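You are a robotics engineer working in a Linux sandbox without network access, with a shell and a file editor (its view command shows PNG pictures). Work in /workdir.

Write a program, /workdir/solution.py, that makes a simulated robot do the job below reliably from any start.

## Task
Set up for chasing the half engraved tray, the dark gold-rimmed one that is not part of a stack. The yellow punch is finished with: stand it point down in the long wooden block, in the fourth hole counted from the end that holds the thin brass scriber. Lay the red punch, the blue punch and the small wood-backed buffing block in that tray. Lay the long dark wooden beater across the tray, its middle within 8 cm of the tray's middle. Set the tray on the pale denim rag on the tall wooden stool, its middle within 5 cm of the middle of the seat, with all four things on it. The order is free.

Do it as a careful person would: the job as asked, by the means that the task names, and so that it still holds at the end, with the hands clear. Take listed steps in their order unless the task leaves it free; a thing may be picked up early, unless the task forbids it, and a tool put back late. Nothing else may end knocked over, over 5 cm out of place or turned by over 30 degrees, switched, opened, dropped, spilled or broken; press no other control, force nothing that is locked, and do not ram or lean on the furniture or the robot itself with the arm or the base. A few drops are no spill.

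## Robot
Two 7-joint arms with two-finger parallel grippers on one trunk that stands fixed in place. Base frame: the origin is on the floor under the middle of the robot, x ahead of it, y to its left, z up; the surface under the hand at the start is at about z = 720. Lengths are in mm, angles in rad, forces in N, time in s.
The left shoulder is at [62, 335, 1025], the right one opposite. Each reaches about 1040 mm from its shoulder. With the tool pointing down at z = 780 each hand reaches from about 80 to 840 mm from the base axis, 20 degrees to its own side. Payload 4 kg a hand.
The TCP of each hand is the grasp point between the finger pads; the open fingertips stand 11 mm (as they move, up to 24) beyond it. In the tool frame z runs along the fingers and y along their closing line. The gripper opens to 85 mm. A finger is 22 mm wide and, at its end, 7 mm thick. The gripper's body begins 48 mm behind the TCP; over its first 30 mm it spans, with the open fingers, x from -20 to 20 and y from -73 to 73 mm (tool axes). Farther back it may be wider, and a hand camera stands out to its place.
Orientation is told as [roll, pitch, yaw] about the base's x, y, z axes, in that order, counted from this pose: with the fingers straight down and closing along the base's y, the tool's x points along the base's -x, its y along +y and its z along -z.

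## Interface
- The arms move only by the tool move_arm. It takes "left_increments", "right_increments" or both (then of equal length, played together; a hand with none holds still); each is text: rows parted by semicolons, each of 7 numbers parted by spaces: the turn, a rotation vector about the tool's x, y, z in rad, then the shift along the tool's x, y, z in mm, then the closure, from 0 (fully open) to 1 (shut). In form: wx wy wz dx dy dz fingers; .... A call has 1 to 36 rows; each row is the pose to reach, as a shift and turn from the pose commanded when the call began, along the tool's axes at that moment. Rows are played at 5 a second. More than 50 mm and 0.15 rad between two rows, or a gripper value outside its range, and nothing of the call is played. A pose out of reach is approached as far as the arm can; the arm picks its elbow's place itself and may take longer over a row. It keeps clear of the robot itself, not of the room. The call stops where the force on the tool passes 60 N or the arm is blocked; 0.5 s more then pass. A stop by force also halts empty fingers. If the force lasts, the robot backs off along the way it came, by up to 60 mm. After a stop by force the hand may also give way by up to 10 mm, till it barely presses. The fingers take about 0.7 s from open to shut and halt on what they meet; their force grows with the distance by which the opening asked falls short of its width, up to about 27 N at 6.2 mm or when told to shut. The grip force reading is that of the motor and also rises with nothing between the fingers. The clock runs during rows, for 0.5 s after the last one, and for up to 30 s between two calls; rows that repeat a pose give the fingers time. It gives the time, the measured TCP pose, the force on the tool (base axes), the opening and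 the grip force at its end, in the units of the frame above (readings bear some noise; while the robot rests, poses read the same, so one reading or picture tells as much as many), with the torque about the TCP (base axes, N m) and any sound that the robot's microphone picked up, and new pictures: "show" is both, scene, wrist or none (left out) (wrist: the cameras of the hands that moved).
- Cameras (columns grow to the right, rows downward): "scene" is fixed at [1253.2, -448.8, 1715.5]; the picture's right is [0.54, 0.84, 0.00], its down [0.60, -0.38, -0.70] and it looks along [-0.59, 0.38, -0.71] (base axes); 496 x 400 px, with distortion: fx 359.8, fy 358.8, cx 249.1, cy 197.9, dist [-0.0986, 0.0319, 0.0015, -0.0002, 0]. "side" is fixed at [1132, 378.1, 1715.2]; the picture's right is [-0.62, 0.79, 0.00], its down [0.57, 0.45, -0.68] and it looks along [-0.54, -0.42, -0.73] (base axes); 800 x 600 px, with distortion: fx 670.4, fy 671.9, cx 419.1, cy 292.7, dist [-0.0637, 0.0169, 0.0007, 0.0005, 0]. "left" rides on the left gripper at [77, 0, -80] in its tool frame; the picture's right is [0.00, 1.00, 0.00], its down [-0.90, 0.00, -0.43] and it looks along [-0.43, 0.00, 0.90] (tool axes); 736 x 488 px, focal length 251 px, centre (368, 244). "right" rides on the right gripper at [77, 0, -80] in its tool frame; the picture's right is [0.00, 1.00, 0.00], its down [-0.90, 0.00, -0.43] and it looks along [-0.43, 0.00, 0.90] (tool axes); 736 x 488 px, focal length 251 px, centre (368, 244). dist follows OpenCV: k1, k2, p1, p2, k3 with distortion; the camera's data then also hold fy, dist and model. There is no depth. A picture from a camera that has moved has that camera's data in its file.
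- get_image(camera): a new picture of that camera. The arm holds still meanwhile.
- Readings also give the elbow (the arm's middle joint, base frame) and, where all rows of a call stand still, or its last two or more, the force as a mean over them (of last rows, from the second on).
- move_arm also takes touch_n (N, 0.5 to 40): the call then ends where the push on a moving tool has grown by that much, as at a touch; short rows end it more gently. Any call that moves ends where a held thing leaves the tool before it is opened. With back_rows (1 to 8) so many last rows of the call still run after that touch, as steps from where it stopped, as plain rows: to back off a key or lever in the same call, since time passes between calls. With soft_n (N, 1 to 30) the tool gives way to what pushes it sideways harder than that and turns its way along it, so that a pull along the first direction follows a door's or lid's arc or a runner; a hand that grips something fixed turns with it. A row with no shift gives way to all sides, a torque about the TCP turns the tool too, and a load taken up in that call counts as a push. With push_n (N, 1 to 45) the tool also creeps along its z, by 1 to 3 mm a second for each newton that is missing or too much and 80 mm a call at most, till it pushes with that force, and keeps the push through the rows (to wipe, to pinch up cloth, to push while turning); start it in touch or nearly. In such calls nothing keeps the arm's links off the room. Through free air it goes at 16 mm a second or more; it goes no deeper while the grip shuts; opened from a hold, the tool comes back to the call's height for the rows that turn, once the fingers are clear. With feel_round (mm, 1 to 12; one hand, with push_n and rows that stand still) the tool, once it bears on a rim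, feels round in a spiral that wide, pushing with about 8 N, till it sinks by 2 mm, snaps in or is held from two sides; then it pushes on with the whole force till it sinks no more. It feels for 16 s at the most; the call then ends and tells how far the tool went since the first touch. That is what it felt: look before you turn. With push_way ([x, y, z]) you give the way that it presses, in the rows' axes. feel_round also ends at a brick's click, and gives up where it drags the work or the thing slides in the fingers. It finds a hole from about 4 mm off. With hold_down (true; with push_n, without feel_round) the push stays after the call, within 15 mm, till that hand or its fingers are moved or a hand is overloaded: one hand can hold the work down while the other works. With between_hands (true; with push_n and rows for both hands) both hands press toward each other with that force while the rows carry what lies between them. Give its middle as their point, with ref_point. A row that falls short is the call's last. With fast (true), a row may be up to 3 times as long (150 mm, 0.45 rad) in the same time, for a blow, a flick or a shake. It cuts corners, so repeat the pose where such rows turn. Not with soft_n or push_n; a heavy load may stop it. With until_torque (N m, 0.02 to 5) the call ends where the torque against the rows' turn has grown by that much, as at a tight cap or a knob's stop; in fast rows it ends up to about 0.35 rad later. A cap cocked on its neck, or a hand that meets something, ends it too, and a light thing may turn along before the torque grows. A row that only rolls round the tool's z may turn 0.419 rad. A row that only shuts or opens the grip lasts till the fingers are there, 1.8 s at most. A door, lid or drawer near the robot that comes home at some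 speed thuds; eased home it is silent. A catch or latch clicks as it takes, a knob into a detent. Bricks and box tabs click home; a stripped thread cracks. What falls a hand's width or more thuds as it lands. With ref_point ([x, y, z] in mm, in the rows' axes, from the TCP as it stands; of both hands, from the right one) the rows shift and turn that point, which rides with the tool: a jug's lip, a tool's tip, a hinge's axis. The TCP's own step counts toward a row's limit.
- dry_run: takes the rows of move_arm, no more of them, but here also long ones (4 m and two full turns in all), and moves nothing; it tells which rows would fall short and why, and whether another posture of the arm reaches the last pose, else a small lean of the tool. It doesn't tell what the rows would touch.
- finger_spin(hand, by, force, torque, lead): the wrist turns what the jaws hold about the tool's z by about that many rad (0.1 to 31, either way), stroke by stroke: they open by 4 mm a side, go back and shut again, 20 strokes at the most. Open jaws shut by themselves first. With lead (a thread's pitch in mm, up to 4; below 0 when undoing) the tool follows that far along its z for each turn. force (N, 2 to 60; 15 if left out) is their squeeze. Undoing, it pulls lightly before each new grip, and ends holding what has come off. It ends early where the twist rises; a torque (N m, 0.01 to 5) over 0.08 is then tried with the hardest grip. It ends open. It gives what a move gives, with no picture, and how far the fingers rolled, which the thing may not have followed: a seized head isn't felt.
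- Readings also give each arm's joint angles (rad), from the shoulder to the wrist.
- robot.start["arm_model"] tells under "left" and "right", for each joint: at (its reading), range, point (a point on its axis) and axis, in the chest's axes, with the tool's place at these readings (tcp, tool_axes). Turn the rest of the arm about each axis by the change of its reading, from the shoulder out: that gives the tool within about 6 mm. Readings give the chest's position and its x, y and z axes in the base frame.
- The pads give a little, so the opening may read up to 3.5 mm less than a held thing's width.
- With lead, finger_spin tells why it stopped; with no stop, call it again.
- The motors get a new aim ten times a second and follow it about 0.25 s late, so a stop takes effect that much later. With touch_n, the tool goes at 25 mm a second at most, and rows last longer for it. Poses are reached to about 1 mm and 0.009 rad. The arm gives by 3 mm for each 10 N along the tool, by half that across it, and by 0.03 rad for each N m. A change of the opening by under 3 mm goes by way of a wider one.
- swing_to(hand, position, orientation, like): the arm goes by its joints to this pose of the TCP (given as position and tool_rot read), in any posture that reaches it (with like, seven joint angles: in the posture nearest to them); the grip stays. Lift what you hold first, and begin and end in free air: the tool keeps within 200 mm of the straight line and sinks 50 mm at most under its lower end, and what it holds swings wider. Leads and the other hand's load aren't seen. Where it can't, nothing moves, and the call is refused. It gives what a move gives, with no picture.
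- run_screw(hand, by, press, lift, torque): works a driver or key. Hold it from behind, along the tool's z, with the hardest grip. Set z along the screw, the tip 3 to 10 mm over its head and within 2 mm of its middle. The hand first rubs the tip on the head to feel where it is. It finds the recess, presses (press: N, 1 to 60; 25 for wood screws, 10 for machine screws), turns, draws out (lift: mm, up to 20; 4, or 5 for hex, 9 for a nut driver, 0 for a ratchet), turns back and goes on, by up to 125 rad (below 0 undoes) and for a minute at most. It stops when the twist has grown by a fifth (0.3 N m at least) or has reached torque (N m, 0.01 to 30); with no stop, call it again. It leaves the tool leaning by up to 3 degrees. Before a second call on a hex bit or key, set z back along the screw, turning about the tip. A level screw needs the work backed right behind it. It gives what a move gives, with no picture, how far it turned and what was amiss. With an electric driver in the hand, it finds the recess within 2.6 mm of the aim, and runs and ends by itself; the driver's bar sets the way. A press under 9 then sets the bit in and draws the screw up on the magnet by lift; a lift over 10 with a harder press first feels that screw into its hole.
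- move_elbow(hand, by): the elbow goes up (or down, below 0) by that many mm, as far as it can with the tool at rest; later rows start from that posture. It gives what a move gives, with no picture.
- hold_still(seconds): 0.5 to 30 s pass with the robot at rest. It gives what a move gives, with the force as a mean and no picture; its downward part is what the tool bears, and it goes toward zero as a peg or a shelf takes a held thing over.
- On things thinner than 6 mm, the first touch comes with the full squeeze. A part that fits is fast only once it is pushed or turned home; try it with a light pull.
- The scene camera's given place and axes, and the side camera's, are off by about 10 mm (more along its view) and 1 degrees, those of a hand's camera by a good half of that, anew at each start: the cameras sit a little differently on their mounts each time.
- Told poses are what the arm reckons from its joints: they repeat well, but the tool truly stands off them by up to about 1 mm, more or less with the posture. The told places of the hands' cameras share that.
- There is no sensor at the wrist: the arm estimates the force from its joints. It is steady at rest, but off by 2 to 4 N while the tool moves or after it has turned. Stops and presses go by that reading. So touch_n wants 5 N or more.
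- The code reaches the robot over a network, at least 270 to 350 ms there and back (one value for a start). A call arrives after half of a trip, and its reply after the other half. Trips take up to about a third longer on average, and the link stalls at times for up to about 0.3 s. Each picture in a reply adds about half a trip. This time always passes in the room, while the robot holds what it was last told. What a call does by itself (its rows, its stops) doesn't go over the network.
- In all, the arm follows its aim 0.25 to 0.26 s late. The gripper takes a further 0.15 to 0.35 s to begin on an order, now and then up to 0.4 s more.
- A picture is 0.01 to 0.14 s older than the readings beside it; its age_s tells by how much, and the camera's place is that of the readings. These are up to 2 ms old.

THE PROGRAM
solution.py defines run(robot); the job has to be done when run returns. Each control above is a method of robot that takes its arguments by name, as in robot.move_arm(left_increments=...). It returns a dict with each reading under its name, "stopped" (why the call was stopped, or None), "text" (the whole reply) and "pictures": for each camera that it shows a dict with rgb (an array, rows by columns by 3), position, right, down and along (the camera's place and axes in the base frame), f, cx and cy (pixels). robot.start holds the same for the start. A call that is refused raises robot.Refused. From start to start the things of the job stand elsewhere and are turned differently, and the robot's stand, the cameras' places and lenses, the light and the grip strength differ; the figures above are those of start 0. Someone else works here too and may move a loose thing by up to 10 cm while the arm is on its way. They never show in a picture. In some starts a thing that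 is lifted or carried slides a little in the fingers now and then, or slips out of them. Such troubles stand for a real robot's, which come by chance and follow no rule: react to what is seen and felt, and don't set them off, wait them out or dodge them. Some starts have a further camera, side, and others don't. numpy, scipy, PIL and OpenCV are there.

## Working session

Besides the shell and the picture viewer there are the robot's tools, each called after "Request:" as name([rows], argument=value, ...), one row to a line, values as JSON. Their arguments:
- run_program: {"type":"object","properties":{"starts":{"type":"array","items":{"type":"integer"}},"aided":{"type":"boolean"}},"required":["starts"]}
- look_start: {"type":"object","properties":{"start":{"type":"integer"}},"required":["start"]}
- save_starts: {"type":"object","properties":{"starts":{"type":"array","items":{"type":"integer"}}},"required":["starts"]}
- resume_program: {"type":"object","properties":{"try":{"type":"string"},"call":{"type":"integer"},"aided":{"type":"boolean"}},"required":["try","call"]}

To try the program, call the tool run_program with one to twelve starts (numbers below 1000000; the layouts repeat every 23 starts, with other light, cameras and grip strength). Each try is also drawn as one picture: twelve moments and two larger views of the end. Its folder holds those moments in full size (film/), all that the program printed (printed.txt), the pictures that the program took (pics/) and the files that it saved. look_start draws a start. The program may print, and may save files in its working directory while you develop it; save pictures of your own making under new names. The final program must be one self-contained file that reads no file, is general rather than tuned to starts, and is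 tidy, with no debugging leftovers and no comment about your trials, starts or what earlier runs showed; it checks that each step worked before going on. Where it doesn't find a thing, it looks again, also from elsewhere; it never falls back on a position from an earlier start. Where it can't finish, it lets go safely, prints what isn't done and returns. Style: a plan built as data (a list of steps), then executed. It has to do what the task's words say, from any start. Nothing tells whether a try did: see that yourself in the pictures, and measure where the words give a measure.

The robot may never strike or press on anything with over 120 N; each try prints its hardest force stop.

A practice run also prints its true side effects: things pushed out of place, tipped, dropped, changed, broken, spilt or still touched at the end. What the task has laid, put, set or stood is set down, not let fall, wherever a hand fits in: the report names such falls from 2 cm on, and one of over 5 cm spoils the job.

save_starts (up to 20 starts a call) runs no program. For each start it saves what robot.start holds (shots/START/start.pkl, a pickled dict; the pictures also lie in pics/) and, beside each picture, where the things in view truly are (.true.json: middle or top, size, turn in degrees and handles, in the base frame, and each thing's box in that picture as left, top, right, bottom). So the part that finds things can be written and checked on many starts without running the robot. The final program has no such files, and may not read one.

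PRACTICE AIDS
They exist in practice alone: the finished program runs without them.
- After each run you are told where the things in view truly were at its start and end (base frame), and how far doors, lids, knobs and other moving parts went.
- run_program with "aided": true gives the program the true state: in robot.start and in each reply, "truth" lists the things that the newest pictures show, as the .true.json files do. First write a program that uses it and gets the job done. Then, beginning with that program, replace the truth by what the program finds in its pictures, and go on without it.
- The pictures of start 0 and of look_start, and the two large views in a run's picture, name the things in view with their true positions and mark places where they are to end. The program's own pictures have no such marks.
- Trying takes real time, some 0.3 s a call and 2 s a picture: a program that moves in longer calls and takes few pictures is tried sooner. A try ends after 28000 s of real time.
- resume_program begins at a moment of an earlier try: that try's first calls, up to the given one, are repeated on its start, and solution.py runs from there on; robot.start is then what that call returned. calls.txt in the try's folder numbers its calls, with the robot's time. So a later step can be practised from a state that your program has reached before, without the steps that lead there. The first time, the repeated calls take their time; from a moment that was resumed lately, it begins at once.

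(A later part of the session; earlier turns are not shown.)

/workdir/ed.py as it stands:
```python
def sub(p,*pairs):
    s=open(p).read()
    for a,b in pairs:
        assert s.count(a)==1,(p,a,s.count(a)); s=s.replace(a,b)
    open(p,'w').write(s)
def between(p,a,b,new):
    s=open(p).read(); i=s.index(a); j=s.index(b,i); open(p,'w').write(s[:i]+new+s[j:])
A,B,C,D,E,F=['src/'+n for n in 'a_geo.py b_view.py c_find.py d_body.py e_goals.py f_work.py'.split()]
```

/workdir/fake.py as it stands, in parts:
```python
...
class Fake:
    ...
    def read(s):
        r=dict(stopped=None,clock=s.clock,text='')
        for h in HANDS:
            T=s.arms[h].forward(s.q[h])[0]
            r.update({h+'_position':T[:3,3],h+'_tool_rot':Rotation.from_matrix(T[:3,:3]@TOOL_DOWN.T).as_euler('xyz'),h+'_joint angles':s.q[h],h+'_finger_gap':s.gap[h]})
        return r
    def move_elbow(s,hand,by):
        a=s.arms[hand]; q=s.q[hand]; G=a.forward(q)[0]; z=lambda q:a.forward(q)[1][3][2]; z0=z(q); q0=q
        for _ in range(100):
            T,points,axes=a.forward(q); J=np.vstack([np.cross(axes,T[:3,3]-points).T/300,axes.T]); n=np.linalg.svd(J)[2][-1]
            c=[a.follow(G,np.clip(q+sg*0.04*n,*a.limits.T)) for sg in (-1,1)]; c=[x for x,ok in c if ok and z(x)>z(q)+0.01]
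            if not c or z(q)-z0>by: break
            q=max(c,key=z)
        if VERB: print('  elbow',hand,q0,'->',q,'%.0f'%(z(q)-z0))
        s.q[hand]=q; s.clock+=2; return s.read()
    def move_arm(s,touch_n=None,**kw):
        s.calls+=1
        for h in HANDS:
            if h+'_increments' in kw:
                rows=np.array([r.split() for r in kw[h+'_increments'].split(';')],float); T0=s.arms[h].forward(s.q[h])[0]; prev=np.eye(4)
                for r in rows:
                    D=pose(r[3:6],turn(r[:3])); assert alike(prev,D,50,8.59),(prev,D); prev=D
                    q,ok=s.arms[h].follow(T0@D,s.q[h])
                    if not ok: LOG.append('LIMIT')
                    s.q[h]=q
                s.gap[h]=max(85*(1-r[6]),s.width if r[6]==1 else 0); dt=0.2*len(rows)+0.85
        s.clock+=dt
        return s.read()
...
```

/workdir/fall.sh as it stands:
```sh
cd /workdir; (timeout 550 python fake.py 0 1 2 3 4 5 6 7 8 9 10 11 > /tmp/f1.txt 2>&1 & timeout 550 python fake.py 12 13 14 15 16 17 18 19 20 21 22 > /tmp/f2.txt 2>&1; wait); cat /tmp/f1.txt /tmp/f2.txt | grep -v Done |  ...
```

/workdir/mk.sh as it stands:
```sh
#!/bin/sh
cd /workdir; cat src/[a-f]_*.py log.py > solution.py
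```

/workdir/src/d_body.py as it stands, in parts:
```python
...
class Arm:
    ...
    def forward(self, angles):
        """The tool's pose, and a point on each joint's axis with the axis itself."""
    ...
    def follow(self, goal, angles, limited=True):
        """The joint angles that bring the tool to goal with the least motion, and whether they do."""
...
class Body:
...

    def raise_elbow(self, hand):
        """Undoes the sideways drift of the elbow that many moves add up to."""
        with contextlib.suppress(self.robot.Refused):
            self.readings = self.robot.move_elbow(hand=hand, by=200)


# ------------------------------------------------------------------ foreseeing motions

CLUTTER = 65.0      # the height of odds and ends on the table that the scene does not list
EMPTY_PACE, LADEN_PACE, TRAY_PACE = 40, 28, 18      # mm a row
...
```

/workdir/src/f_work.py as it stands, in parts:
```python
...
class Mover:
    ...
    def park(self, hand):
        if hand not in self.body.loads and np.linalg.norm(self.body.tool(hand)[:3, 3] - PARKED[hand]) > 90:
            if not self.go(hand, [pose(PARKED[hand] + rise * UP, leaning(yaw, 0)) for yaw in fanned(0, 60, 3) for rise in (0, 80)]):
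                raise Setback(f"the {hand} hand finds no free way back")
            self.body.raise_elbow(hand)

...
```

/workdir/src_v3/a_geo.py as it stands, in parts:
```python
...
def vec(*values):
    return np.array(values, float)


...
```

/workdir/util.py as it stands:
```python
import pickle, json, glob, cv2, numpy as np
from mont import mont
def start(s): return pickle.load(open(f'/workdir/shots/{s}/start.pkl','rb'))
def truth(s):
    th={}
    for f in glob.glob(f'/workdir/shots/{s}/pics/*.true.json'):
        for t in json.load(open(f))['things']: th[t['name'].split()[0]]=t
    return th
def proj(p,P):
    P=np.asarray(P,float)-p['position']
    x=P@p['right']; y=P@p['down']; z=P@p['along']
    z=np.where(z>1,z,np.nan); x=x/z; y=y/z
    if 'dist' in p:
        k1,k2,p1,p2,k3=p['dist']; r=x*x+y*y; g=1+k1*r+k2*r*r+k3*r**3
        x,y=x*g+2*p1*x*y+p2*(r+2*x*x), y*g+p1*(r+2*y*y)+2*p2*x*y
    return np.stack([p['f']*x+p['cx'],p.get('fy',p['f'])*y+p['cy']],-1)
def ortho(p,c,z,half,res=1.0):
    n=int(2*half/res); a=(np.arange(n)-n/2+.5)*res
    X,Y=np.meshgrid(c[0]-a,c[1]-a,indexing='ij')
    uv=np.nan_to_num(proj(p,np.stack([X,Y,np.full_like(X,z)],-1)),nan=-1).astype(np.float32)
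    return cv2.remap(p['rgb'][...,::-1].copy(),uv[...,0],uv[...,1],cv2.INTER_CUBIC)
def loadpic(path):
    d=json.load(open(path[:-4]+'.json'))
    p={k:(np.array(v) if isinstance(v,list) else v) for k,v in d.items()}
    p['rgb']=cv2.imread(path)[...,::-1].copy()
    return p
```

```bash
cd /workdir; python - <<'E'
from ed import *
between(D,'    def raise_elbow(','\n\n# ------------------------------------------------------------------ foreseeing','''    def unwind(self, hand):
        """While the upper arm is upright, undoes the twist in it that many moves add up to. The tool stays."""
        angles = self.angles(hand)
        if abs(angles[1]) < 0.3 < abs(angles[2]):
            angles[[0, 2]] -= angles[2]
            with contextlib.suppress(self.robot.Refused):
                self.readings = self.robot.swing_to(hand=hand, position=list(self.readings[f"{hand}_position"]),
                                                    orientation=list(self.readings[f"{hand}_tool_rot"]), like=angles.tolist())
''')
sub(F,('self.body.raise_elbow(hand)','self.body.unwind(hand)'))
between('fake.py','    def move_elbow(','    def move_arm(','''    def swing_to(s,hand,position,orientation,like):
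        a=s.arms[hand]; q,ok=a.follow(a.forward(s.q[hand])[0],vec(*like)); assert ok
        if VERB: print('  swing',hand,s.q[hand],'->',q)
        s.q[hand]=q; s.clock+=2; return s.read()
''')
E
sh fall.sh | cut -c1-200
```

```text
1 0 t=290 cpu=13 blue r 37/l64 >169 yell r -0/l18 >20 red  l 0/l0 >-11 buff l 85/l0 >-11 beat r 177/l0 >-11 [3s d=0 side110/sk10/sw12/in side-90/sk-30/sw12/out]
1 1 t=287 cpu=32 blue r 11/l64 >-0 yell r 0/l18 >35 red  l -0/l0 >0 buff l -124/l0 >-0 beat r -12/l0 >-0 [3s d=-10 side110/sk10/sw24/in side-94/sk-30/sw6/out]
1 2 t=291 cpu=13 blue r 40/l64 >-12 yell r -0/l18 >20 red  l -0/l0 >-12 buff l 123/l15 >168 beat r 6/l0 >-12 [2s d=0 side118/sk-10/sw12/out side-94/sk-30/sw0/out]
1 3 t=288 cpu=27 blue r 39/l64 >175 yell r 0/l18 >35 red  l 0/l0 >-5 buff l -140/l0 >-5 beat r -165/l0 >-5 [2s d=0 side110/sk10/sw12/in side-94/sk-30/sw12/out]
1 4 t=278 cpu=25 blue r 39/l64 >175 yell r -0/l18 >35 red  l -0/l0 >-5 buff l -4/l0 >-5 beat r 15/l0 >-5 [2s d=0 side110/sk10/sw12/in side-94/sk-30/sw12/out]
1 5 t=292 cpu=12 blue r 40/l64 >-12 yell r -0/l18 >20 red  l -0/l0 >-12 buff l 167/l15 >168 beat r -0/l0 >-12 [2s d=0 side118/sk-10/sw12/out side-94/sk-30/sw0/out]
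1 6 t=303 cpu=28 blue r 42/l64 >-6 yell r -0/l18 >35 red  l -0/l0 >-6 buff l 177/l15 >-96 beat r 68/l20 >-6 [2s d=0 side118/sk-10/sw12/out side-90/sk-30/sw6/out]
1 7 t=303 cpu=26 blue r 42/l64 >-6 yell r -0/l18 >35 red  l -0/l0 >-6 buff l 130/l0 >-6 beat r -155/l0 >-6 [2s d=0 side118/sk-10/sw12/out side-90/sk-30/sw6/out]
1 8 t=292 cpu=12 blue r 40/l64 >-12 yell r -0/l18 >20 red  l -0/l0 >-12 buff l 101/l15 >168 beat r -42/l0 >-12 [2s d=0 side118/sk-10/sw12/out side-94/sk-30/sw0/out]
1 9 t=297 cpu=23 blue r 44/l72 >-0 yell r -0/l18 >35 red  l -0/l0 >0 buff l -170/l15 >180 beat r 145/l0 >0 [2s d=0 side118/sk-10/sw18/out side-94/sk-20/sw12/out]
1 10 t=293 cpu=31 blue r 11/l64 >-0 yell r -0/l18 >35 red  l 0/l0 >-0 buff l 155/l0 >0 beat r 7/l0 >-0 [3s d=-10 side110/sk10/sw24/in side-94/sk-30/sw6/out]
1 11 t=297 cpu=29 blue r 42/l64 >-6 yell r -0/l18 >35 red  l -0/l0 >-6 buff l -55/l0 >-6 beat r 15/l0 >-6 [2s d=0 side118/sk-10/sw12/out side-90/sk-30/sw6/out]
1 12 t=282 cpu=13 blue r 37/l64 >169 yell r -0/l18 >20 red  l 0/l0 >-11 buff l -146/l0 >-11 beat r -42/l0 >-11 [3s d=0 side110/sk10/sw12/in side-90/sk-30/sw12/out]
1 13 t=303 cpu=23 blue r 44/l72 >-0 yell r -0/l18 >35 red  l -0/l0 >0 buff l 124/l0 >0 beat r -154/l0 >0 [2s d=0 side118/sk-10/sw18/out side-94/sk-20/sw12/out]
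1 14 t=281 cpu=14 blue r 37/l64 >169 yell r -0/l18 >20 red  l -0/l0 >-11 buff l -125/l0 >-11 beat r -2/l0 >-11 [3s d=0 side110/sk10/sw12/in side-90/sk-30/sw12/out]
1 15 t=300 cpu=29 blue r 42/l64 >-6 yell r -0/l18 >35 red  l -0/l0 >-6 buff l -121/l15 >174 beat r -67/l0 >-6 [2s d=0 side118/sk-10/sw12/out side-90/sk-30/sw6/out]
1 16 t=292 cpu=25 blue r 39/l64 >175 yell r -0/l18 >35 red  l 0/l0 >-5 buff l 132/l0 >-5 beat r -173/l0 >-5 [2s d=0 side110/sk10/sw12/in side-94/sk-30/sw12/out]
1 17 t=292 cpu=30 blue r 11/l64 >-0 yell r -0/l18 >35 red  l -0/l0 >-0 buff l -43/l0 >-0 beat r 29/l0 >-0 [3s d=-10 side110/sk10/sw24/in side-94/sk-30/sw6/out]
1 18 t=294 cpu=31 blue r 11/l64 >-0 yell r -0/l18 >35 red  l -0/l0 >0 buff l 59/l0 >-0 beat r 161/l0 >-0 [3s d=-10 side110/sk10/sw24/in side-94/sk-30/sw6/out]
1 19 t=285 cpu=14 blue r 37/l64 >169 yell r -0/l18 >20 red  l -0/l0 >-11 buff l -140/l0 >-11 beat r -11/l0 >-11 [3s d=0 side110/sk10/sw12/in side-90/sk-30/sw12/out]
1 20 t=304 cpu=23 blue r 44/l72 >-0 yell r -0/l18 >35 red  l 180/l15 >0 buff l -164/l0 >-0 beat r -158/l0 >-0 [2s d=0 side118/sk-10/sw18/out side-94/sk-20/sw12/out]
1 21 t=286 cpu=13 blue r 37/l64 >169 yell r -0/l18 >20 red  l 0/l0 >-11 buff l 8/l0 >-11 beat r 164/l0 >169 [3s d=0 side110/sk10/sw12/in side-90/sk-30/sw12/out]
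1 22 t=283 cpu=24 blue r 39/l64 >175 yell r 0/l18 >35 red  l 0/l0 >-5 buff l 59/l0 >-5 beat r -154/l0 >-5 [2s d=0 side110/sk10/sw12/in side-94/sk-30/sw12/out]
```

```bash
cd /workdir; ./mk.sh; python -c "import solution"
```

```text
(no output)
```

Request:
run_program(starts=[11,16,18,21], aided=true)

```text
start 11: the program ran to its end; ended at 416 s after 148 calls; force stops 0; side effects: none; picture: runs/017_start11/film.png
truly, at the start (base frame, mm): yellow dot punch middle [452.0, -50.0, 737.0], turned -90.0 degrees; third hole from the left in the punch block top [480.0, 270.0, 728.0], turned -90.0 degrees; red scale punch middle [292.0, 170.0, 726.0], turned 0.0 degrees; half engraved tray middle [480.0, -50.0, 741.0], turned -90.0 degrees; blue ring punch middle [480.0, 310.0, 776.0], turned -90.0 degrees; felt buffing block middle [364.0, 232.0, 737.0], turned -55.0 degrees; wooden beater middle [715.0, -360.0, 735.0], turned 15.0 degrees; seat of the work stool top [895.0, 182.0, 1076.0], turned -90.0 degrees
truly, at the end (base frame, mm): yellow dot punch middle [478.0, 273.0, 776.0], turned 126.0 degrees; third hole from the left in the punch block top [480.0, 270.0, 728.0], turned -90.0 degrees; red scale punch middle [888.0, 123.0, 1092.0], turned -7.0 degrees; half engraved tray middle [893.0, 171.0, 1096.0], turned -90.0 degrees; blue ring punch middle [881.0, 80.0, 1093.0], turned 83.0 degrees; felt buffing block middle [900.0, 245.0, 1103.0], turned 174.0 degrees; wooden beater middle [895.0, 173.0, 1130.0], turned -6.0 degrees; seat of the work stool top [895.0, 182.0, 1076.0], turned -90.0 degrees; plain tray middle [622.0, 587.0, 952.0], turned 36.0 degrees; plain tray middle [625.0, 594.0, 963.0], turned -72.0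 degrees; plain tray middle [627.0, 600.0, 974.0], turned -162.0 degrees; plain tray middle [620.0, 585.0, 941.0], turned -90.0 degrees; plain tray middle [617.0, 583.0, 930.0], turned 36.0 degrees; plain tray middle [617.0, 580.0, 918.0], turned 72.0 degrees; plain tray middle [616.0, 581.0, 907.0], turned 144.0 degrees; knotted plastic bag middle [334.0, 545.0, 740.0]
Setback: the beater is no longer in the right hand.
Done.

start 16: the program ran to its end; ended at 938 s after 325 calls; force stops 0; side effects: none; picture: runs/017_start16/film.png
truly, at the start (base frame, mm): yellow dot punch middle [502.0, -50.0, 737.0], turned -90.0 degrees; third hole from the left in the punch block top [530.0, 270.0, 728.0], turned -90.0 degrees; red scale punch middle [342.0, 170.0, 726.0], turned 0.0 degrees; half engraved tray middle [530.0, -50.0, 741.0], turned -90.0 degrees; blue ring punch middle [530.0, 310.0, 776.0], turned -90.0 degrees; felt buffing block middle [333.0, 307.0, 737.0], turned 132.0 degrees; wooden beater middle [525.0, -429.0, 735.0], turned -173.0 degrees; seat of the work stool top [945.0, 182.0, 1076.0], turned -90.0 degrees
truly, at the end (base frame, mm): yellow dot punch middle [525.0, 267.0, 774.0], turned 134.0 degrees; third hole from the left in the punch block top [530.0, 270.0, 728.0], turned -90.0 degrees; red scale punch middle [969.0, 74.0, 1094.0], turned 103.0 degrees; half engraved tray middle [941.0, 169.0, 1096.0], turned -83.0 degrees; blue ring punch middle [953.0, 60.0, 1095.0], turned -86.0 degrees; felt buffing block middle [1007.0, 117.0, 1106.0], turned -11.0 degrees; wooden beater middle [886.0, 196.0, 1120.0], turned -174.0 degrees; seat of the work stool top [945.0, 182.0, 1076.0], turned -90.0 degrees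; knotted plastic bag middle [384.0, 544.0, 740.0]; plain tray middle [672.0, 587.0, 952.0], turned 36.0 degrees; plain tray middle [675.0, 594.0, 963.0], turned -72.0 degrees; plain tray middle [677.0, 600.0, 974.0], turned -162.0 degrees; plain tray middle [670.0, 585.0, 941.0], turned -90.0 degrees; plain tray middle [667.0, 583.0, 930.0], turned 36.0 degrees; green star punch middle [352.0, -570.0, 726.0], turned -90.0 degrees; plain tray middle [667.0, 580.0, 918.0], turned 72.0 degrees
Setback: the blue punch is no longer in the right hand.
Setback: a hand was stopped on its way: stopped in row 1 (right hand): the held thing left the tool; the commanded pose is now the measured one.
Setback: the yellow punch is no longer in the right hand.
Setback: the tray did not come to rest where it should.
Setback: no hand can bring the blue punch to its place.
Setback: no hand can bring the blue punch to its place.
Setback: no hand can bring the blue punch to its place.
Setback: no hand can bring the blue punch to its place.
Setback: the red punch is not where it was seen before.
Setback: the red punch is not where it was seen before.
Setback: the red punch is not where it was seen before.
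Setback: the red punch is not where it was seen before.
Setback: the red punch is not where it was seen before.
Setback: the fingers did not get the red punch.
Setback: the red punch is not where it was seen before.
Setback: the red punch is not where it was seen before.
Setback: the red punch is not where it was seen before.
Setback: the red punch is not where it was seen before.
Setback: the fingers did not get the red punch.
Setback: the fingers did not get the tray.
Not done: the red punch was not seen to lie in the tray.

start 18: the program ran to its end; ended at 391 s after 136 calls; force stops 0; side effects: none; picture: runs/017_start18/film.png
truly, at the start (base frame, mm): yellow dot punch middle [502.0, 0.0, 737.0], turned -90.0 degrees; third hole from the left in the punch block top [530.0, 320.0, 728.0], turned -90.0 degrees; red scale punch middle [342.0, 220.0, 726.0], turned 0.0 degrees; half engraved tray middle [530.0, 0.0, 741.0], turned -90.0 degrees; blue ring punch middle [530.0, 360.0, 776.0], turned -90.0 degrees; felt buffing block middle [320.0, 370.0, 737.0], turned 59.0 degrees; wooden beater middle [681.0, -450.0, 735.0], turned 161.0 degrees; seat of the work stool top [945.0, 232.0, 1076.0], turned -90.0 degrees
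truly, at the end (base frame, mm): yellow dot punch middle [528.0, 321.0, 776.0], turned 126.0 degrees; third hole from the left in the punch block top [530.0, 320.0, 728.0], turned -90.0 degrees; red scale punch middle [924.0, 170.0, 1092.0], turned -11.0 degrees; half engraved tray middle [932.0, 215.0, 1096.0], turned -102.0 degrees; blue ring punch middle [912.0, 130.0, 1093.0], turned -102.0 degrees; felt buffing block middle [948.0, 287.0, 1103.0], turned -12.0 degrees; wooden beater middle [929.0, 217.0, 1130.0], turned 168.0 degrees; seat of the work stool top [945.0, 232.0, 1076.0], turned -90.0 degrees; green star punch middle [352.0, -520.0, 726.0], turned -90.0 degrees; knotted plastic bag middle [384.0, 595.0, 740.0]; plain tray middle [672.0, 637.0, 952.0], turned 36.0 degrees; white line punch middle [527.0, 240.0, 776.0], turned -90.0 degrees; brass scriber middle [530.0, 211.0, 786.0], turned -90.0 degrees; plain tray middle [675.0, 644.0, 963.0], turned -72.0 degrees; plain tray middle [670.0, 635.0, 941.0], turned -90.0 degrees; plain tray middle [677.0, 650.0, 974.0], turned -162.0 degrees
Done.

start 21: the program ran to its end; ended at 451 s after 157 calls; force stops 0; side effects: none; picture: runs/017_start21/film.png
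truly, at the start (base frame, mm): yellow dot punch middle [502.0, -100.0, 737.0], turned -90.0 degrees; third hole from the left in the punch block top [530.0, 220.0, 728.0], turned -90.0 degrees; red scale punch middle [342.0, 120.0, 726.0], turned 0.0 degrees; half engraved tray middle [530.0, -100.0, 741.0], turned -90.0 degrees; blue ring punch middle [530.0, 260.0, 776.0], turned -90.0 degrees; felt buffing block middle [431.0, 257.0, 737.0], turned 8.0 degrees; wooden beater middle [743.0, -381.0, 735.0], turned 164.0 degrees; seat of the work stool top [945.0, 132.0, 1076.0], turned -90.0 degrees
truly, at the end (base frame, mm): yellow dot punch middle [528.0, 222.0, 776.0], turned 109.0 degrees; third hole from the left in the punch block top [530.0, 220.0, 728.0], turned -90.0 degrees; red scale punch middle [931.0, 82.0, 1093.0], turned 87.0 degrees; half engraved tray middle [941.0, 126.0, 1096.0], turned -90.0 degrees; blue ring punch middle [923.0, 39.0, 1093.0], turned 80.0 degrees; felt buffing block middle [953.0, 199.0, 1104.0], turned -10.0 degrees; wooden beater middle [936.0, 131.0, 1130.0], turned 171.0 degrees; seat of the work stool top [945.0, 132.0, 1076.0], turned -90.0 degrees; knotted plastic bag middle [384.0, 495.0, 740.0]; plain tray middle [672.0, 537.0, 952.0], turned 36.0 degrees; plain tray middle [677.0, 550.0, 974.0], turned -162.0 degrees; plain tray middle [675.0, 544.0, 963.0], turned -72.0 degrees; plain tray middle [670.0, 535.0, 941.0], turned -90.0 degrees; plain tray middle [667.0, 533.0, 930.0], turned 36.0 degrees; plain tray middle [667.0, 530.0, 918.0], turned 72.0 degrees; plain tray middle [666.0, 531.0, 907.0], turned 144.0 degrees
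Setback: the fingers did not get the red punch.
Done.
```

View /workdir/runs/017_start16/film.png

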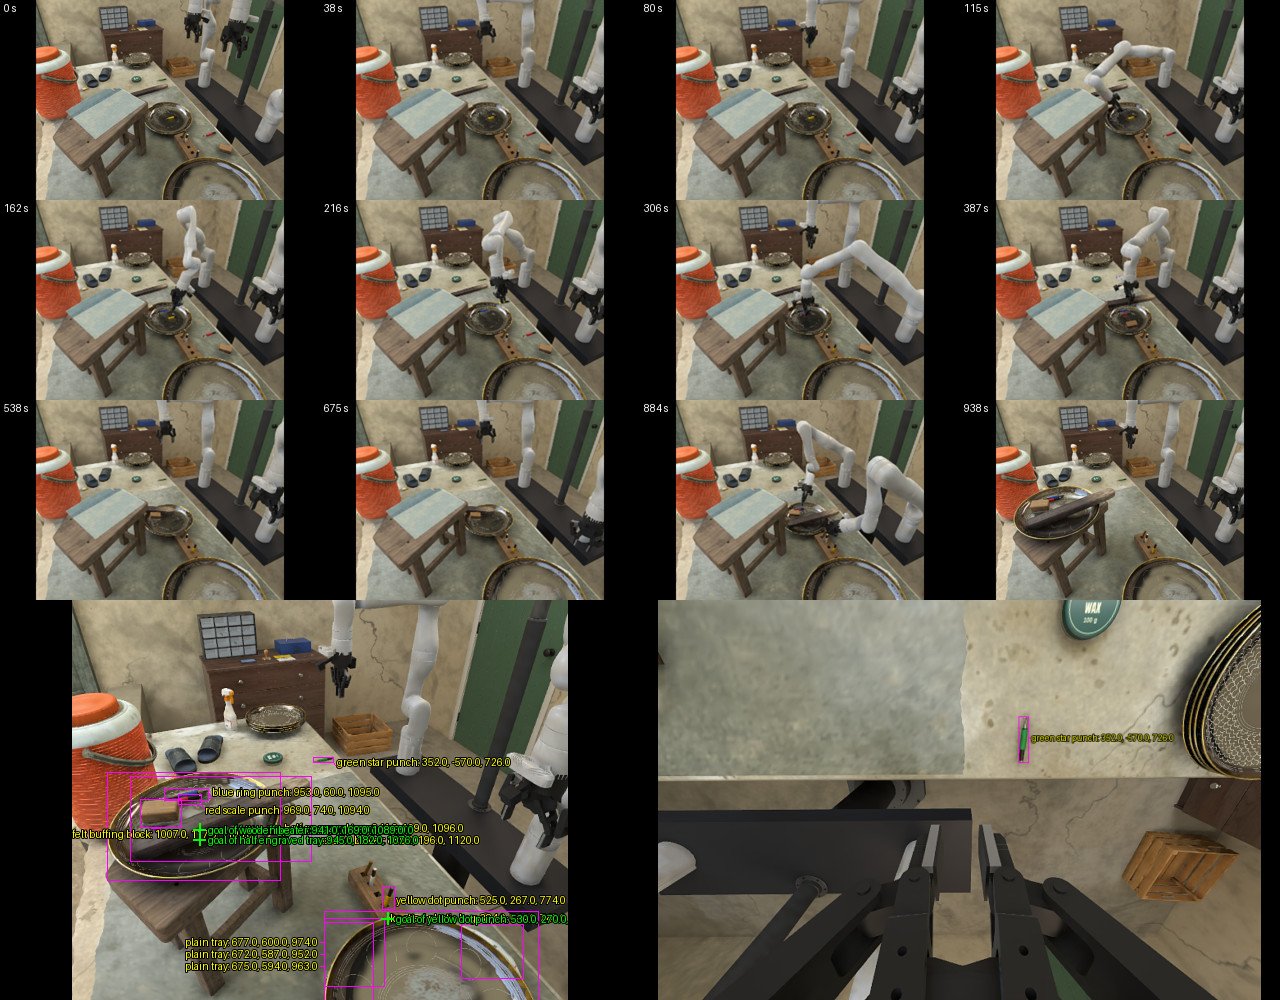

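```bash
cd /workdir; grep -n -E "STEP|SETBACK|CARRYPLAN|INSERT|SURVEY" runs/017_start16/log.txt | cut -c1-200; cat lg.py
```

```text
34:SURVEY seat [ 935.7  169.9 1073. ] [197.8 114.3] stacks [array([ 662. ,  576.5, 1009. ])] tools 2 mounts [array([-0.9, -1.1, -6.6,  4.4, -0.1, -8.6]), array([ 0.5,  2. , -0.3,  0.7, -2.5,  6.8])]
35:STEP blue punch cpu=12
49:SETBACK the blue punch is no longer in the right hand
50:STEP blue punch cpu=14
52:SETBACK a hand was stopped on its way: stopped in row 1 (right hand): the held thing left the tool; the commanded pose is now the measured one
53:STEP blue punch cpu=15
97:STEP yellow punch cpu=20
116:SETBACK the yellow punch is no longer in the right hand
117:STEP yellow punch cpu=25
168:  INSERT True [ 0.4 -2.8 -0.9]
180:STEP red punch cpu=40
211:STEP buffing block cpu=43
249:STEP beater cpu=47
284:STEP tray cpu=50
285:  CARRYPLAN (array([ 935.7,  169.9, 1094. ]), '0', ['side110/sk10/sw12', 'side-94/sk-30/sw12'])
332:SETBACK the tray did not come to rest where it should
333:STEP blue punch cpu=55
373:SETBACK no hand can bring the blue punch to its place
374:STEP blue punch cpu=59
403:SETBACK no hand can bring the blue punch to its place
404:STEP yellow punch cpu=63
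411:STEP blue punch cpu=64
440:SETBACK no hand can bring the blue punch to its place
441:STEP blue punch cpu=69
471:SETBACK no hand can bring the blue punch to its place
472:STEP red punch cpu=71
516:SETBACK the red punch is not where it was seen before
517:STEP red punch cpu=75
522:SETBACK the red punch is not where it was seen before
523:STEP red punch cpu=79
529:SETBACK the red punch is not where it was seen before
530:STEP red punch cpu=84
535:SETBACK the red punch is not where it was seen before
536:STEP red punch cpu=88
542:SETBACK the red punch is not where it was seen before
543:STEP red punch cpu=91
553:SETBACK the fingers did not get the red punch
554:STEP red punch cpu=93
567:SETBACK the red punch is not where it was seen before
568:STEP red punch cpu=97
573:SETBACK the red punch is not where it was seen before
574:STEP red punch cpu=99
580:SETBACK the red punch is not where it was seen before
581:STEP red punch cpu=101
586:SETBACK the red punch is not where it was seen before
587:STEP red punch cpu=104
597:SETBACK the fingers did not get the red punch
598:STEP beater cpu=108
639:STEP blue punch cpu=115
646:STEP tray cpu=116
647:  CARRYPLAN (array([ 935.7,  169.9, 1094. ]), '-10', ['side118/sk-0/sw24', 'side-126/sk10/sw0'])
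660:SETBACK the fingers did not get the tray
661:STEP blue punch cpu=119
675:STEP tray cpu=121
676:  CARRYPLAN (array([ 935.7,  169.9, 1094. ]), '10', ['side118/sk-0/sw0', 'side-106/sk-20/sw18'])
724:STEP yellow punch cpu=126
import sys,re
# lg.py run pattern before after : compact view of a log
L=open(f'/workdir/runs/{sys.argv[1]}/log.txt').read().split('\n')
pat,b,a=sys.argv[2],int(sys.argv[3]),int(sys.argv[4]); keep=sys.argv[5].split(',') if len(sys.argv)>5 else []
def short(l):
    l=re.sub(r'(left|right) joints allow.*?\]( \| )?','',l); l=re.sub(r' +',' ',l).replace('[ ','[')
    if 'q' not in keep: l=re.sub(r' q=[-\d. ]+',' ',l)
    if ' pic ' in l: l=' '.join(l.split(' ')[:4])+' '+' '.join(m for m in re.findall(r'[a-z]{3}\[[^\]]*\]/\S+',l) if m[:3] in keep)
    if 'spot' in l and keep and not any(k in l for k in [{'fel':'buff','woo':'beat','hal':'tray'}.get(k,k) for k in keep if k!='q']): return None
    return l[:170]
idx=sorted({j for i,l in enumerate(L) if re.search(pat,l) for j in range(max(0,i-b),min(len(L),i+a+1))})
for k,j in enumerate(idx):
    if k and j!=idx[k-1]+1 and a+b: print('..')
    s=short(L[j])
    if s and not s.startswith(' TRAVEL'): print(s)
```

```bash
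cd /workdir; python lg.py 017_start16 "SETBACK the tray did not" 50 14 hal,woo,q; ls runs/017_start16/film; python lg.py 017_start16 "SETBACK the blue punch is no" 8 6 blu,q
```

```text
 spot beater ok 1.09 [527.8 -47.8 775.7] -5 err=[-0.2 1.2 0.7] yaw -0
STEP tray cpu=50
 CARRYPLAN (array([935.7, 169.9, 1094. ]), '0', ['side110/sk10/sw12', 'side-94/sk-30/sw12'])
 #149 move t=421 l n=19 p=[454.7 127.9 968.6] F=[-2.9 2.2 -4. ] gap=22.1 gf=0 q=-0.93 0.64 -1.27 2.36 0.94 -0.13 1.68 
 #150 pic left hal[530. -50. 741.]/-90.0/0 woo[528. -49. 775.]/175.0/1
 spot tray ok 0.29 [528.5 -48.6 741. ] 0 err=[-1.5 1.4 0. ] yaw 0
 spot beater ok 0.95 [527.8 -47.8 775.7] -5 err=[-0.2 1.2 0.7] yaw -0
 #151 move t=426 l n=10 p=[454.2 130.7 784.7] F=[-4.4 3.6 -3.9] gap=22.1 gf=0 q=-0.39 1.03 -0.46 2.44 0.69 -0.79 2.31 
 #152 move t=429 l n=11 touch p=[476.3 94. 753.5] F=[0.7 -2. 0.4] gap=22.1 gf=0 q=-0.26 1.11 -0.45 2.35 0.60 -0.83 2.32 
 #153 move t=430 l n=1 p=[476.8 93.5 754.4] F=[1.5 -3.5 2. ] gap=3.9 gf=25 q=-0.25 1.10 -0.45 2.34 0.58 -0.81 2.31 
 CLOSE tray True tool-grasp [0.3 -0.8 1.4] z [42.9 -67.3 -60.3]
 #154 move t=434 r n=12 p=[489.2 -234.8 965.2] F=[0.1 -2.1 -1.9] gap=22.1 gf=0 q=-0.20 0.38 0.24 2.36 -1.60 1.04 1.43 
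 #155 pic right hal[529. -50. 741.]/-90.0/0 woo[527. -49. 775.]/174.0/1
 spot tray ok 0.43 [528.5 -48.6 741. ] 0 err=[-0.5 1.4 0. ] yaw 0
 #156 move t=437 r n=10 p=[490.9 -233.2 779.4] F=[1.3 -0.4 0.8] gap=22.1 gf=0 q=-0.23 1.03 0.20 2.37 -1.98 1.28 2.12 
 #157 move t=440 r n=11 touch p=[518.3 -200.1 753.3] F=[-1.7 -1.4 -2.1] gap=22.1 gf=0 q=-0.13 1.09 0.15 2.30 -2.11 1.26 2.09 
 #158 move t=442 r n=1 p=[518.3 -201.2 752.9] F=[-1.7 -2.3 -2.4] gap=4.8 gf=26 q=-0.13 1.09 0.15 2.30 -2.12 1.26 2.10 
 CLOSE tray True tool-grasp [0.4 -1. -0.1] z [54.9 64.9 -52.7]
 #159 move t=448 l n=24 p=[509.7 95.8 1103.9] F=[0.3 -6.6 -5.7] gap=3.9 gf=25 q=-0.98 0.70 -1.71 1.97 0.64 0.41 1.80 
 #159 move t=448 r n=24 p=[552.3 -201.5 1104. ] F=[-3.7 5.2 -6.6] gap=4.8 gf=26 q=-0.08 0.16 0.17 2.01 -1.32 0.94 0.74 
 #160 move t=454 l n=24 p=[852.6 295.7 1137. ] F=[1.4 2.1 -5.5] gap=2.8 gf=23 q=-0.54 1.14 -1.56 0.68 0.72 1.08 2.47 
 #160 move t=454 r n=24 p=[898.9 -8.7 1137.5] F=[-2.3 -3.5 -7.9] gap=3.1 gf=24 q=0.34 0.89 0.33 0.72 -1.05 0.69 -0.15 
 #161 move t=455 l n=2 p=[883.2 316.9 1137.6] F=[-0.5 4.3 -5.5] gap=2.8 gf=23 q=-0.42 1.16 -1.52 0.42 0.74 1.19 2.58 
 #161 move t=455 r n=2 p=[928. 13.9 1125. ] F=[-1.5 -6.9 -5.9] gap=3.1 gf=24 q=0.36 1.02 0.41 0.50 -1.00 0.72 -0.36 
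 #162 move t=457 l n=5 touch p=[883.3 316.5 1119.9] F=[0.1 4.1 3.5] gap=2.8 gf=23 q=-0.47 1.18 -1.53 0.52 0.73 1.12 2.56 
 #162 move t=457 r n=5 touch p=[926.9 13.2 1115.5] F=[4.3 -4.4 -2.6] gap=3.1 gf=24 q=0.37 1.00 0.38 0.58 -1.01 0.66 -0.29 
 #163 move t=459 l n=16 touch p=[883.1 317.1 1119.7] F=[0. 1.6 -1.5] gap=3.1 gf=23 q=-0.49 1.19 -1.54 0.55 0.72 1.09 2.56 stopped in row 5 (right hand): the force on the 
 #163 move t=459 r n=16 touch p=[926. 13.5 1115.9] F=[-0.2 -0.2 -3. ] gap=3.1 gf=24 q=0.37 1.00 0.37 0.59 -1.01 0.65 -0.28 stopped in row 5 (right hand): the force on the
 LOWER 14.1
 #164 move t=460 l n=3 touch p=[882.5 316.5 1121.6] F=[0. -1.3 -0.4] gap=3.1 gf=24 q=-0.47 1.18 -1.52 0.51 0.72 1.12 2.56 stopped in row 3 (left hand): the force on the t
 #164 move t=460 r n=3 touch p=[924.7 12.7 1111.7] F=[-1.4 -0.5 -0.5] gap=3.1 gf=24 q=0.36 1.00 0.36 0.59 -1.02 0.66 -0.29 stopped in row 3 (left hand): the force on the 
 LOWER 16.0
 #165 move t=466 l n=24 p=[532.7 106. 1132.7] F=[0.4 7.9 -2. ] gap=3.1 gf=24 q=-0.97 0.68 -1.72 1.85 0.58 0.53 1.85 
 #165 move t=466 r n=24 p=[577.9 -200.8 1133.3] F=[0.7 -6.5 -7.9] gap=3.6 gf=25 q=-0.08 0.15 0.13 1.92 -1.28 0.88 0.63 
 #166 move t=470 l n=16 p=[486.9 101.8 881.9] F=[-3.9 13.4 -2.8] gap=2.8 gf=23 q=-0.46 0.73 -0.74 2.34 0.68 -0.44 2.00 
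 #166 move t=470 r n=16 p=[530.2 -205.4 880.7] F=[1.8 -14.5 -6.8] gap=3.1 gf=24 q=-0.15 0.66 0.12 2.33 -1.94 1.02 1.75 
 #167 move t=472 l n=10 touch p=[486. 100.1 862.8] F=[1.7 -1.9 -2.8] gap=2.8 gf=24 q=-0.42 0.79 -0.67 2.35 0.66 -0.52 2.05 stopped in row 2 (right hand): the force on the
 #167 move t=472 r n=10 touch p=[530.1 -207.4 861. ] F=[-0.7 -1.2 -5.1] gap=3.1 gf=24 q=-0.15 0.73 0.13 2.33 -1.97 1.05 1.81 stopped in row 2 (right hand): the force on t
 #168 move t=473 r n=1 p=[529.9 -207.6 860.7] F=[0.3 -1.8 -4.3] gap=22.4 gf=2 q=-0.15 0.73 0.13 2.33 -1.97 1.05 1.81 
 #169 move t=476 r n=10 p=[500.1 -241.2 974. ] F=[-0.9 0.6 -0.9] gap=22.1 gf=0 q=-0.24 0.36 0.19 2.32 -1.58 1.00 1.38 
 #170 move t=478 l n=1 p=[486.2 99.9 863.1] F=[0.2 0.9 -3.1] gap=22.4 gf=0 q=-0.41 0.78 -0.67 2.35 0.66 -0.50 2.04 
 #171 move t=481 l n=10 p=[463.6 134.2 978.6] F=[1.9 0.4 -3.1] gap=22.4 gf=0 q=-0.99 0.70 -1.38 2.31 0.96 0.00 1.65 
SETBACK the tray did not come to rest where it should
STEP blue punch cpu=55
 #172 move t=485 r n=12 p=[349.7 -430.2 1099.6] F=[1.3 -0.4 -1.5] gap=22.1 gf=0 q=-0.10 -0.03 0.23 1.71 0.00 1.45 0.33 
 #173 move t=489 l n=19 p=[503.9 -26.8 1016.2] F=[5.2 -0.7 3.7] gap=84.8 gf=0 q=0.44 0.38 -0.33 1.60 0.20 0.74 -0.15 
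 #174 pic left hal[539. -23. 748.]/-91.0/5 woo[627. -153. 771.]/160.0/6
 spot beater ok 0.83 [673.6 -171.2 768.8] 157 err=[46.6 -18.2 -2.2] yaw -3
 spot tray ok 0.37 [538. -18.1 741. ] 0 err=[-1. 4.9 -7. ] yaw 0
 #175 move t=493 l n=4 p=[497.9 -115. 931.9] F=[6.8 -0.8 2.3] gap=84.8 gf=0 q=0.61 0.59 -0.29 1.55 0.30 0.60 -0.23 
 #176 pic left hal[539. -23. 748.]/-91.0/5 woo[627. -153. 771.]/160.0/6
00_0s.png
01_38s.png
02_80s.png
03_115s.png
04_162s.png
05_216s.png
06_306s.png
07_387s.png
08_538s.png
09_675s.png
10_884s.png
11_938s.png
 #17 pic right blu[530. 310. 776.]/-90.0/0
 spot blue p ok 0.83 [529.8 308.5 775.9] standing err=[-0.2 -1.5 -0.1] yaw 0
 #18 move t=51 r n=5 p=[481.1 264.8 812. ] F=[0.8 0.3 -1.9] gap=37.2 gf=0 q=1.06 1.07 -0.07 1.79 -0.48 -0.96 0.15 
 #19 move t=54 r n=11 touch p=[517.5 297.6 792.4] F=[0.4 -1.5 1.2] gap=37.2 gf=0 q=1.03 1.15 -0.06 1.61 -0.47 -0.84 0.18 
 #20 move t=56 r n=1 p=[517.5 297.7 793. ] F=[1. -1.6 1.5] gap=12.9 gf=28 q=1.04 1.14 -0.06 1.61 -0.47 -0.85 0.18 
 CLOSE blue punch True tool-grasp [0.4 0.6 0.6] z [70.4 60.2 -37.7]
 #21 move t=58 r n=6 p=[516.4 297.2 862.4] F=[-0.5 0.5 -1.7] gap=0.0 gf=20 q=1.04 0.99 -0.04 1.66 -0.53 -0.74 0.24 
SETBACK the blue punch is no longer in the right hand
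STEP blue punch cpu=14
 #22 move t=60 r n=24 p=[518. 296.4 862.9] F=[0.3 -0.6 -0.8] gap=0.0 gf=20 q=1.04 0.99 -0.04 1.66 -0.53 -0.75 0.24 stopped in row 1 (right hand): the held thing left the 
SETBACK a hand was stopped on its way: stopped in row 1 (right hand): the held thing left the tool; the commanded pose is now the measured one
STEP blue punch cpu=15
 #23 move t=67 r n=24 p=[351. -430.3 1099.6] F=[0.1 -2.3 0.9] gap=0.0 gf=21 q=0.87 -0.09 1.13 1.72 0.07 1.46 -0.79 
```

```bash
cd /workdir; for r in 017_start11 017_start18 017_start21 016_start1 016_start13 016_start17 016_start20; do echo $r; python lg.py $r "CARRYPLAN" 0 40 hal | awk '/CLOSE tray/{c++} c>=2||/CARRYPLAN/' | grep -v -E "spot|pic|n=1 |n=10 p|CLOSE" | head -14 | sed 's/move //;s/stopped in row \([0-9]*\) (\(.\).*/STOP \1 \2/' | cut -c1-110; done
```

```text
017_start11
 CARRYPLAN (array([886.3, 172. , 1095. ]), '0', ['side118/sk-10/sw12', 'side-90/sk-30/sw6'])
 #131 t=370 l n=24 p=[438.4 87.1 1103. ] F=[1.6 -9.5 -5.2] gap=2.8 gf=25 
 #131 t=370 r n=24 p=[508. -199.1 1104.7] F=[-1.9 10.5 -4.9] gap=4.8 gf=27 
 #132 t=376 l n=24 p=[781.8 287.2 1140.2] F=[2.1 -7.5 -5.1] gap=2.8 gf=25 
 #132 t=376 r n=24 p=[853.7 1.3 1141.8] F=[-2.4 9.3 -6.1] gap=4.8 gf=27 
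 #133 t=377 l n=2 p=[815.1 304.8 1139.6] F=[2.7 -8.3 -3.4] gap=2.8 gf=25 
 #133 t=377 r n=2 p=[886.9 19.5 1137.9] F=[-2.3 9.4 -5.4] gap=4.8 gf=27 
 #134 t=379 l n=5 touch p=[815.2 305.6 1116.9] F=[2.2 -9. -4.1] gap=2.8 gf=24 
 #134 t=379 r n=5 touch p=[886.9 19.9 1115.3] F=[-1.6 8.5 -5.4] gap=4.8 gf=28 
 #135 t=381 l n=13 touch p=[814.9 304.6 1111.1] F=[0.1 -0.6 -0.8] gap=2.8 gf=24 STOP 9 l
 #135 t=381 r n=13 touch p=[886.2 19.3 1108.1] F=[-0.3 1.1 -3. ] gap=4.4 gf=27 STOP 9 l
 LOWER 3.5
 #139 t=389 l n=6 p=[793.5 339.7 1141.9] F=[-1.2 -0.5 -3.1] gap=22.1 gf=0 
 #140 t=394 r n=17 p=[350.7 -430.7 1098.8] F=[-0.2 0.7 0.4] gap=22.1 gf=0 
017_start18
 CARRYPLAN (array([929.8, 215.8, 1095.5]), '-10', ['side110/sk10/sw24', 'side-90/sk-30/sw6'])
 #118 t=336 l n=24 p=[506.3 144.3 1104.9] F=[4.7 -6.1 -7.8] gap=4.1 gf=28 
 #118 t=336 r n=24 p=[560.4 -150.9 1105.8] F=[-3.4 7.4 -6.3] gap=4.8 gf=29 
 #119 t=341 l n=24 p=[867.4 339.4 1139.6] F=[1.3 -9.5 -6.9] gap=4.1 gf=28 
 #119 t=341 r n=24 p=[877.9 43.9 1137.6] F=[-2.4 8.8 -5.8] gap=5.3 gf=30 
 #120 t=343 l n=2 p=[901. 362.3 1139.4] F=[0.6 -13.2 -6.7] gap=4.1 gf=28 
 #120 t=343 r n=2 p=[904.6 67.6 1134.9] F=[-1.1 9.3 -4.2] gap=4.8 gf=28 
 #121 t=344 l n=5 touch p=[901.3 362.9 1116.2] F=[3.7 -9. -5.3] gap=4.1 gf=28 
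 #121 t=344 r n=5 touch p=[904.1 68.3 1111.4] F=[-0.9 12.3 -4.7] gap=4.8 gf=29 
 #122 t=347 l n=13 touch p=[901.6 362.1 1108.4] F=[2.4 -1.8 -4.6] gap=4.1 gf=28 STOP 9 l
 #122 t=347 r n=13 touch p=[901.8 67.2 1108.6] F=[-1.3 1.6 -3.6] gap=4.8 gf=29 STOP 9 l
 LOWER 1.0
 #126 t=356 l n=6 p=[867. 389.9 1134.7] F=[0.6 -0.3 -1.8] gap=22.1 gf=0 
 #127 t=361 r n=18 p=[349.5 -430.3 1099.8] F=[0.5 -4.3 0.8] gap=22.1 gf=0 
017_start21
 CARRYPLAN (array([937. , 128. , 1097.5]), '0', ['side110/sk10/sw12', 'side-98/sk-30/sw6'])
 #140 t=399 l n=24 p=[510. 45.1 1106.9] F=[-2.1 -9.4 -2.4] gap=3.9 gf=42 
 #140 t=399 r n=24 p=[537.9 -248.3 1106.5] F=[4.7 11.3 -7.5] gap=2.9 gf=40 
 #141 t=405 l n=24 p=[850.7 253.1 1140.6] F=[0.2 -6.9 -2.8] gap=4.4 gf=42 
 #141 t=405 r n=24 p=[879.9 -37.4 1143.1] F=[-1.4 8.4 -5.9] gap=3.1 gf=40 
 #142 t=406 l n=2 p=[884.6 266.8 1140.6] F=[0.8 -9.8 -3.3] gap=3.9 gf=42 
 #142 t=406 r n=2 p=[915.8 -23.1 1138. ] F=[-0.7 10.9 -5.5] gap=3.1 gf=40 
 #143 t=408 l n=5 touch p=[884.5 268.3 1117.2] F=[4.2 -10.4 -2.8] gap=4.4 gf=42 
 #143 t=408 r n=5 touch p=[915.6 -21.4 1114.1] F=[-1.9 9.9 -6. ] gap=3.1 gf=41 
 #144 t=411 l n=13 touch p=[883.9 266.8 1109.1] F=[1.1 -1.3 -3.1] gap=3.9 gf=42 STOP 9 l
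 #144 t=411 r n=13 touch p=[914.3 -22.8 1107.5] F=[0.1 3.7 -4. ] gap=2.9 gf=40 STOP 9 l
 LOWER 0.5
 #148 t=419 l n=6 p=[852.5 295.9 1139.1] F=[-0.6 -0.8 -0.6] gap=22.1 gf=0 
 #149 t=424 r n=17 p=[350.8 -428.9 1100.8] F=[2.9 3.4 0.8] gap=22.1 gf=0 
016_start1
 CARRYPLAN (array([923.1, 221.8, 1096. ]), '0', ['side110/sk10/sw12', 'side-94/sk-30/sw12'])
 #137 t=376 l n=24 p=[505.2 145.8 1105. ] F=[2.7 -6.4 -6.8] gap=3.9 gf=34 
 #137 t=376 r n=24 p=[547.9 -148.2 1104.5] F=[-2.7 8.2 -5.9] gap=4.3 gf=36 
 #138 t=382 l n=24 p=[839.3 341.2 1140.2] F=[2.6 -7.1 -6.4] gap=3.9 gf=35 
 #138 t=382 r n=24 p=[883.2 52.4 1140.3] F=[-4.5 9.8 -5.8] gap=4.3 gf=35 
 #139 t=383 l n=2 p=[870.4 360.3 1140.5] F=[4.1 -9.3 -5.2] gap=3.9 gf=35 
 #139 t=383 r n=2 p=[912. 72. 1135.8] F=[-3.9 12.8 -3.3] gap=4.3 gf=36 
 #140 t=385 l n=5 touch p=[871. 362.2 1117.3] F=[2.5 -12.2 -4.8] gap=3.9 gf=35 
 #140 t=385 r n=5 touch p=[912.3 72.3 1110.1] F=[-0.8 10.6 -7.9] gap=3.9 gf=35 
 #141 t=388 l n=13 touch p=[869.8 360.7 1110.5] F=[0.6 -0.9 -1.4] gap=3.5 gf=34 STOP 8 l
 #141 t=388 r n=13 touch p=[909.5 70.2 1107.6] F=[-2.6 -0.3 -1.1] gap=3.9 gf=35 STOP 8 l
 LOWER 2.0
 #145 t=395 l n=6 p=[838.5 390. 1139.9] F=[0.5 -0.7 0.5] gap=21.8 gf=0 
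 #146 t=401 r n=18 p=[349.4 -428.3 1100.7] F=[0.5 0.1 -0.9] gap=21.8 gf=0 
016_start13
 CARRYPLAN (array([886.9, 218.9, 1095.5]), '0', ['side118/sk-10/sw18', 'side-94/sk-20/sw12'])
 #136 t=397 l n=24 p=[439.1 136.3 1104.5] F=[0.4 -9.8 -5.6] gap=3.2 gf=22 
 #136 t=397 r n=24 p=[497.3 -149.5 1102.6] F=[-2.4 9.8 -4.1] gap=3.9 gf=22 
 #137 t=403 l n=24 p=[781.1 339.1 1137.6] F=[0.7 -6.6 -6.3] gap=2.8 gf=22 
 #137 t=403 r n=24 p=[845.4 46.3 1143.2] F=[-0.8 5.9 -6.8] gap=3.7 gf=22 
 #138 t=404 l n=2 p=[814.7 356.9 1140.4] F=[-0.8 -1.4 -5.4] gap=2.8 gf=22 
 #138 t=404 r n=2 p=[875.6 63.5 1140.1] F=[-0.4 2. -5.5] gap=3.7 gf=22 
 #139 t=406 l n=5 touch p=[815.1 358.3 1116.7] F=[-1.7 -3.7 -4.6] gap=2.8 gf=22 
 #139 t=406 r n=5 touch p=[876.1 64.8 1117.3] F=[0.4 2.2 -3.4] gap=3.7 gf=22 
 #140 t=408 l n=13 touch p=[815. 357.2 1112.5] F=[0.4 -2.8 -0.6] gap=2.8 gf=22 STOP 7 l
 #140 t=408 r n=13 touch p=[875.8 64.6 1112.5] F=[0.1 3. -0.1] gap=3.7 gf=22 STOP 7 l
 LOWER 4.1
 #144 t=416 l n=6 p=[788.7 390. 1143.9] F=[0.3 0.3 -0.7] gap=22.1 gf=0 
 #145 t=421 r n=18 p=[348. -428.7 1101.4] F=[1.1 0.2 1.2] gap=22.1 gf=0 
016_start17
 CARRYPLAN (array([933.2, 219.4, 1095. ]), '-10', ['side110/sk10/sw24', 'side-94/sk-30/sw6'])
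 #185 t=588 l n=24 p=[503.8 144.6 1102. ] F=[1.1 -9.5 -6.7] gap=3.7 gf=34 
 #185 t=588 r n=24 p=[545.9 -149.1 1100.5] F=[0.1 3.9 -3.9] gap=4.1 gf=34 
 #186 t=594 l n=24 p=[869.5 345.8 1142.5] F=[0.2 -11.8 -5.6] gap=3.7 gf=33 
 #186 t=594 r n=24 p=[868.5 55.1 1141.1] F=[-0.5 7. -3.5] gap=4.4 gf=34 
 #187 t=596 l n=2 p=[903.6 364. 1140.3] F=[-0.6 -15.2 -5.4] gap=4.1 gf=34 
 #187 t=596 r n=2 p=[896.6 74.4 1136.7] F=[-0.3 13.1 -1.6] gap=4.1 gf=34 
 #188 t=597 l n=5 touch p=[904.2 364.3 1116.5] F=[2.1 -12.3 -2.9] gap=3.7 gf=33 
 #188 t=597 r n=5 touch p=[896.8 74.6 1114.2] F=[1. 11.3 -4.8] gap=4.1 gf=34 
 #189 t=600 l n=13 touch p=[903.8 363.5 1107.9] F=[1.4 1.5 -2.5] gap=3.7 gf=33 STOP 11 l
 #189 t=600 r n=13 touch p=[894.2 73.8 1107.7] F=[2.2 1.8 -0.6] gap=4.1 gf=34 STOP 11 l
 LOWER -0.4
 #193 t=609 l n=6 p=[869.6 392.2 1134.2] F=[-0.2 0. -1.3] gap=21.8 gf=0 
 #194 t=615 r n=18 p=[350. -428.8 1099.8] F=[1.7 2.5 -2. ] gap=21.8 gf=0 
016_start20
 CARRYPLAN (array([888.4, 220.2, 1095.5]), '0', ['side118/sk-10/sw18', 'side-86/sk-30/sw12'])
 #111 t=321 l n=24 p=[440.5 137.5 1104.3] F=[2.4 -6.7 -3.8] gap=3.2 gf=25 
 #111 t=321 r n=24 p=[523.6 -148.1 1104.3] F=[-2.9 8.2 -7.9] gap=3.9 gf=27 
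 #112 t=326 l n=24 p=[783. 334.1 1139.7] F=[3.7 -7.9 -5.1] gap=2.8 gf=26 
 #112 t=326 r n=24 p=[867.5 48. 1140. ] F=[-3.6 9.8 -5.8] gap=3.9 gf=27 
 #113 t=328 l n=2 p=[814.1 354.5 1140.8] F=[2.2 -9.4 -4.5] gap=3.2 gf=25 
 #113 t=328 r n=2 p=[896.5 68.1 1138.5] F=[-3.3 9.6 -6.6] gap=3.9 gf=27 
 #114 t=330 l n=5 touch p=[814.3 355.4 1117.1] F=[3.3 -6.5 -4.7] gap=2.8 gf=26 
 #114 t=330 r n=5 touch p=[897. 68.8 1116.6] F=[-2. 9.4 -4.3] gap=3.9 gf=27 
 #115 t=332 l n=13 touch p=[813.9 354. 1110.5] F=[-0.7 -1.4 -2.7] gap=2.8 gf=26 STOP 8 l
 #115 t=332 r n=13 touch p=[896.6 67.9 1109.3] F=[-0.7 1.1 -2.3] gap=3.9 gf=27 STOP 8 l
 LOWER 1.7
 #119 t=341 l n=6 p=[788.3 385.8 1141.3] F=[-0.6 0.1 -0.8] gap=22.1 gf=0 
 #120 t=345 r n=18 p=[349.8 -429.9 1101.6] F=[3.1 -1.6 1. ] gap=22.1 gf=0 
```

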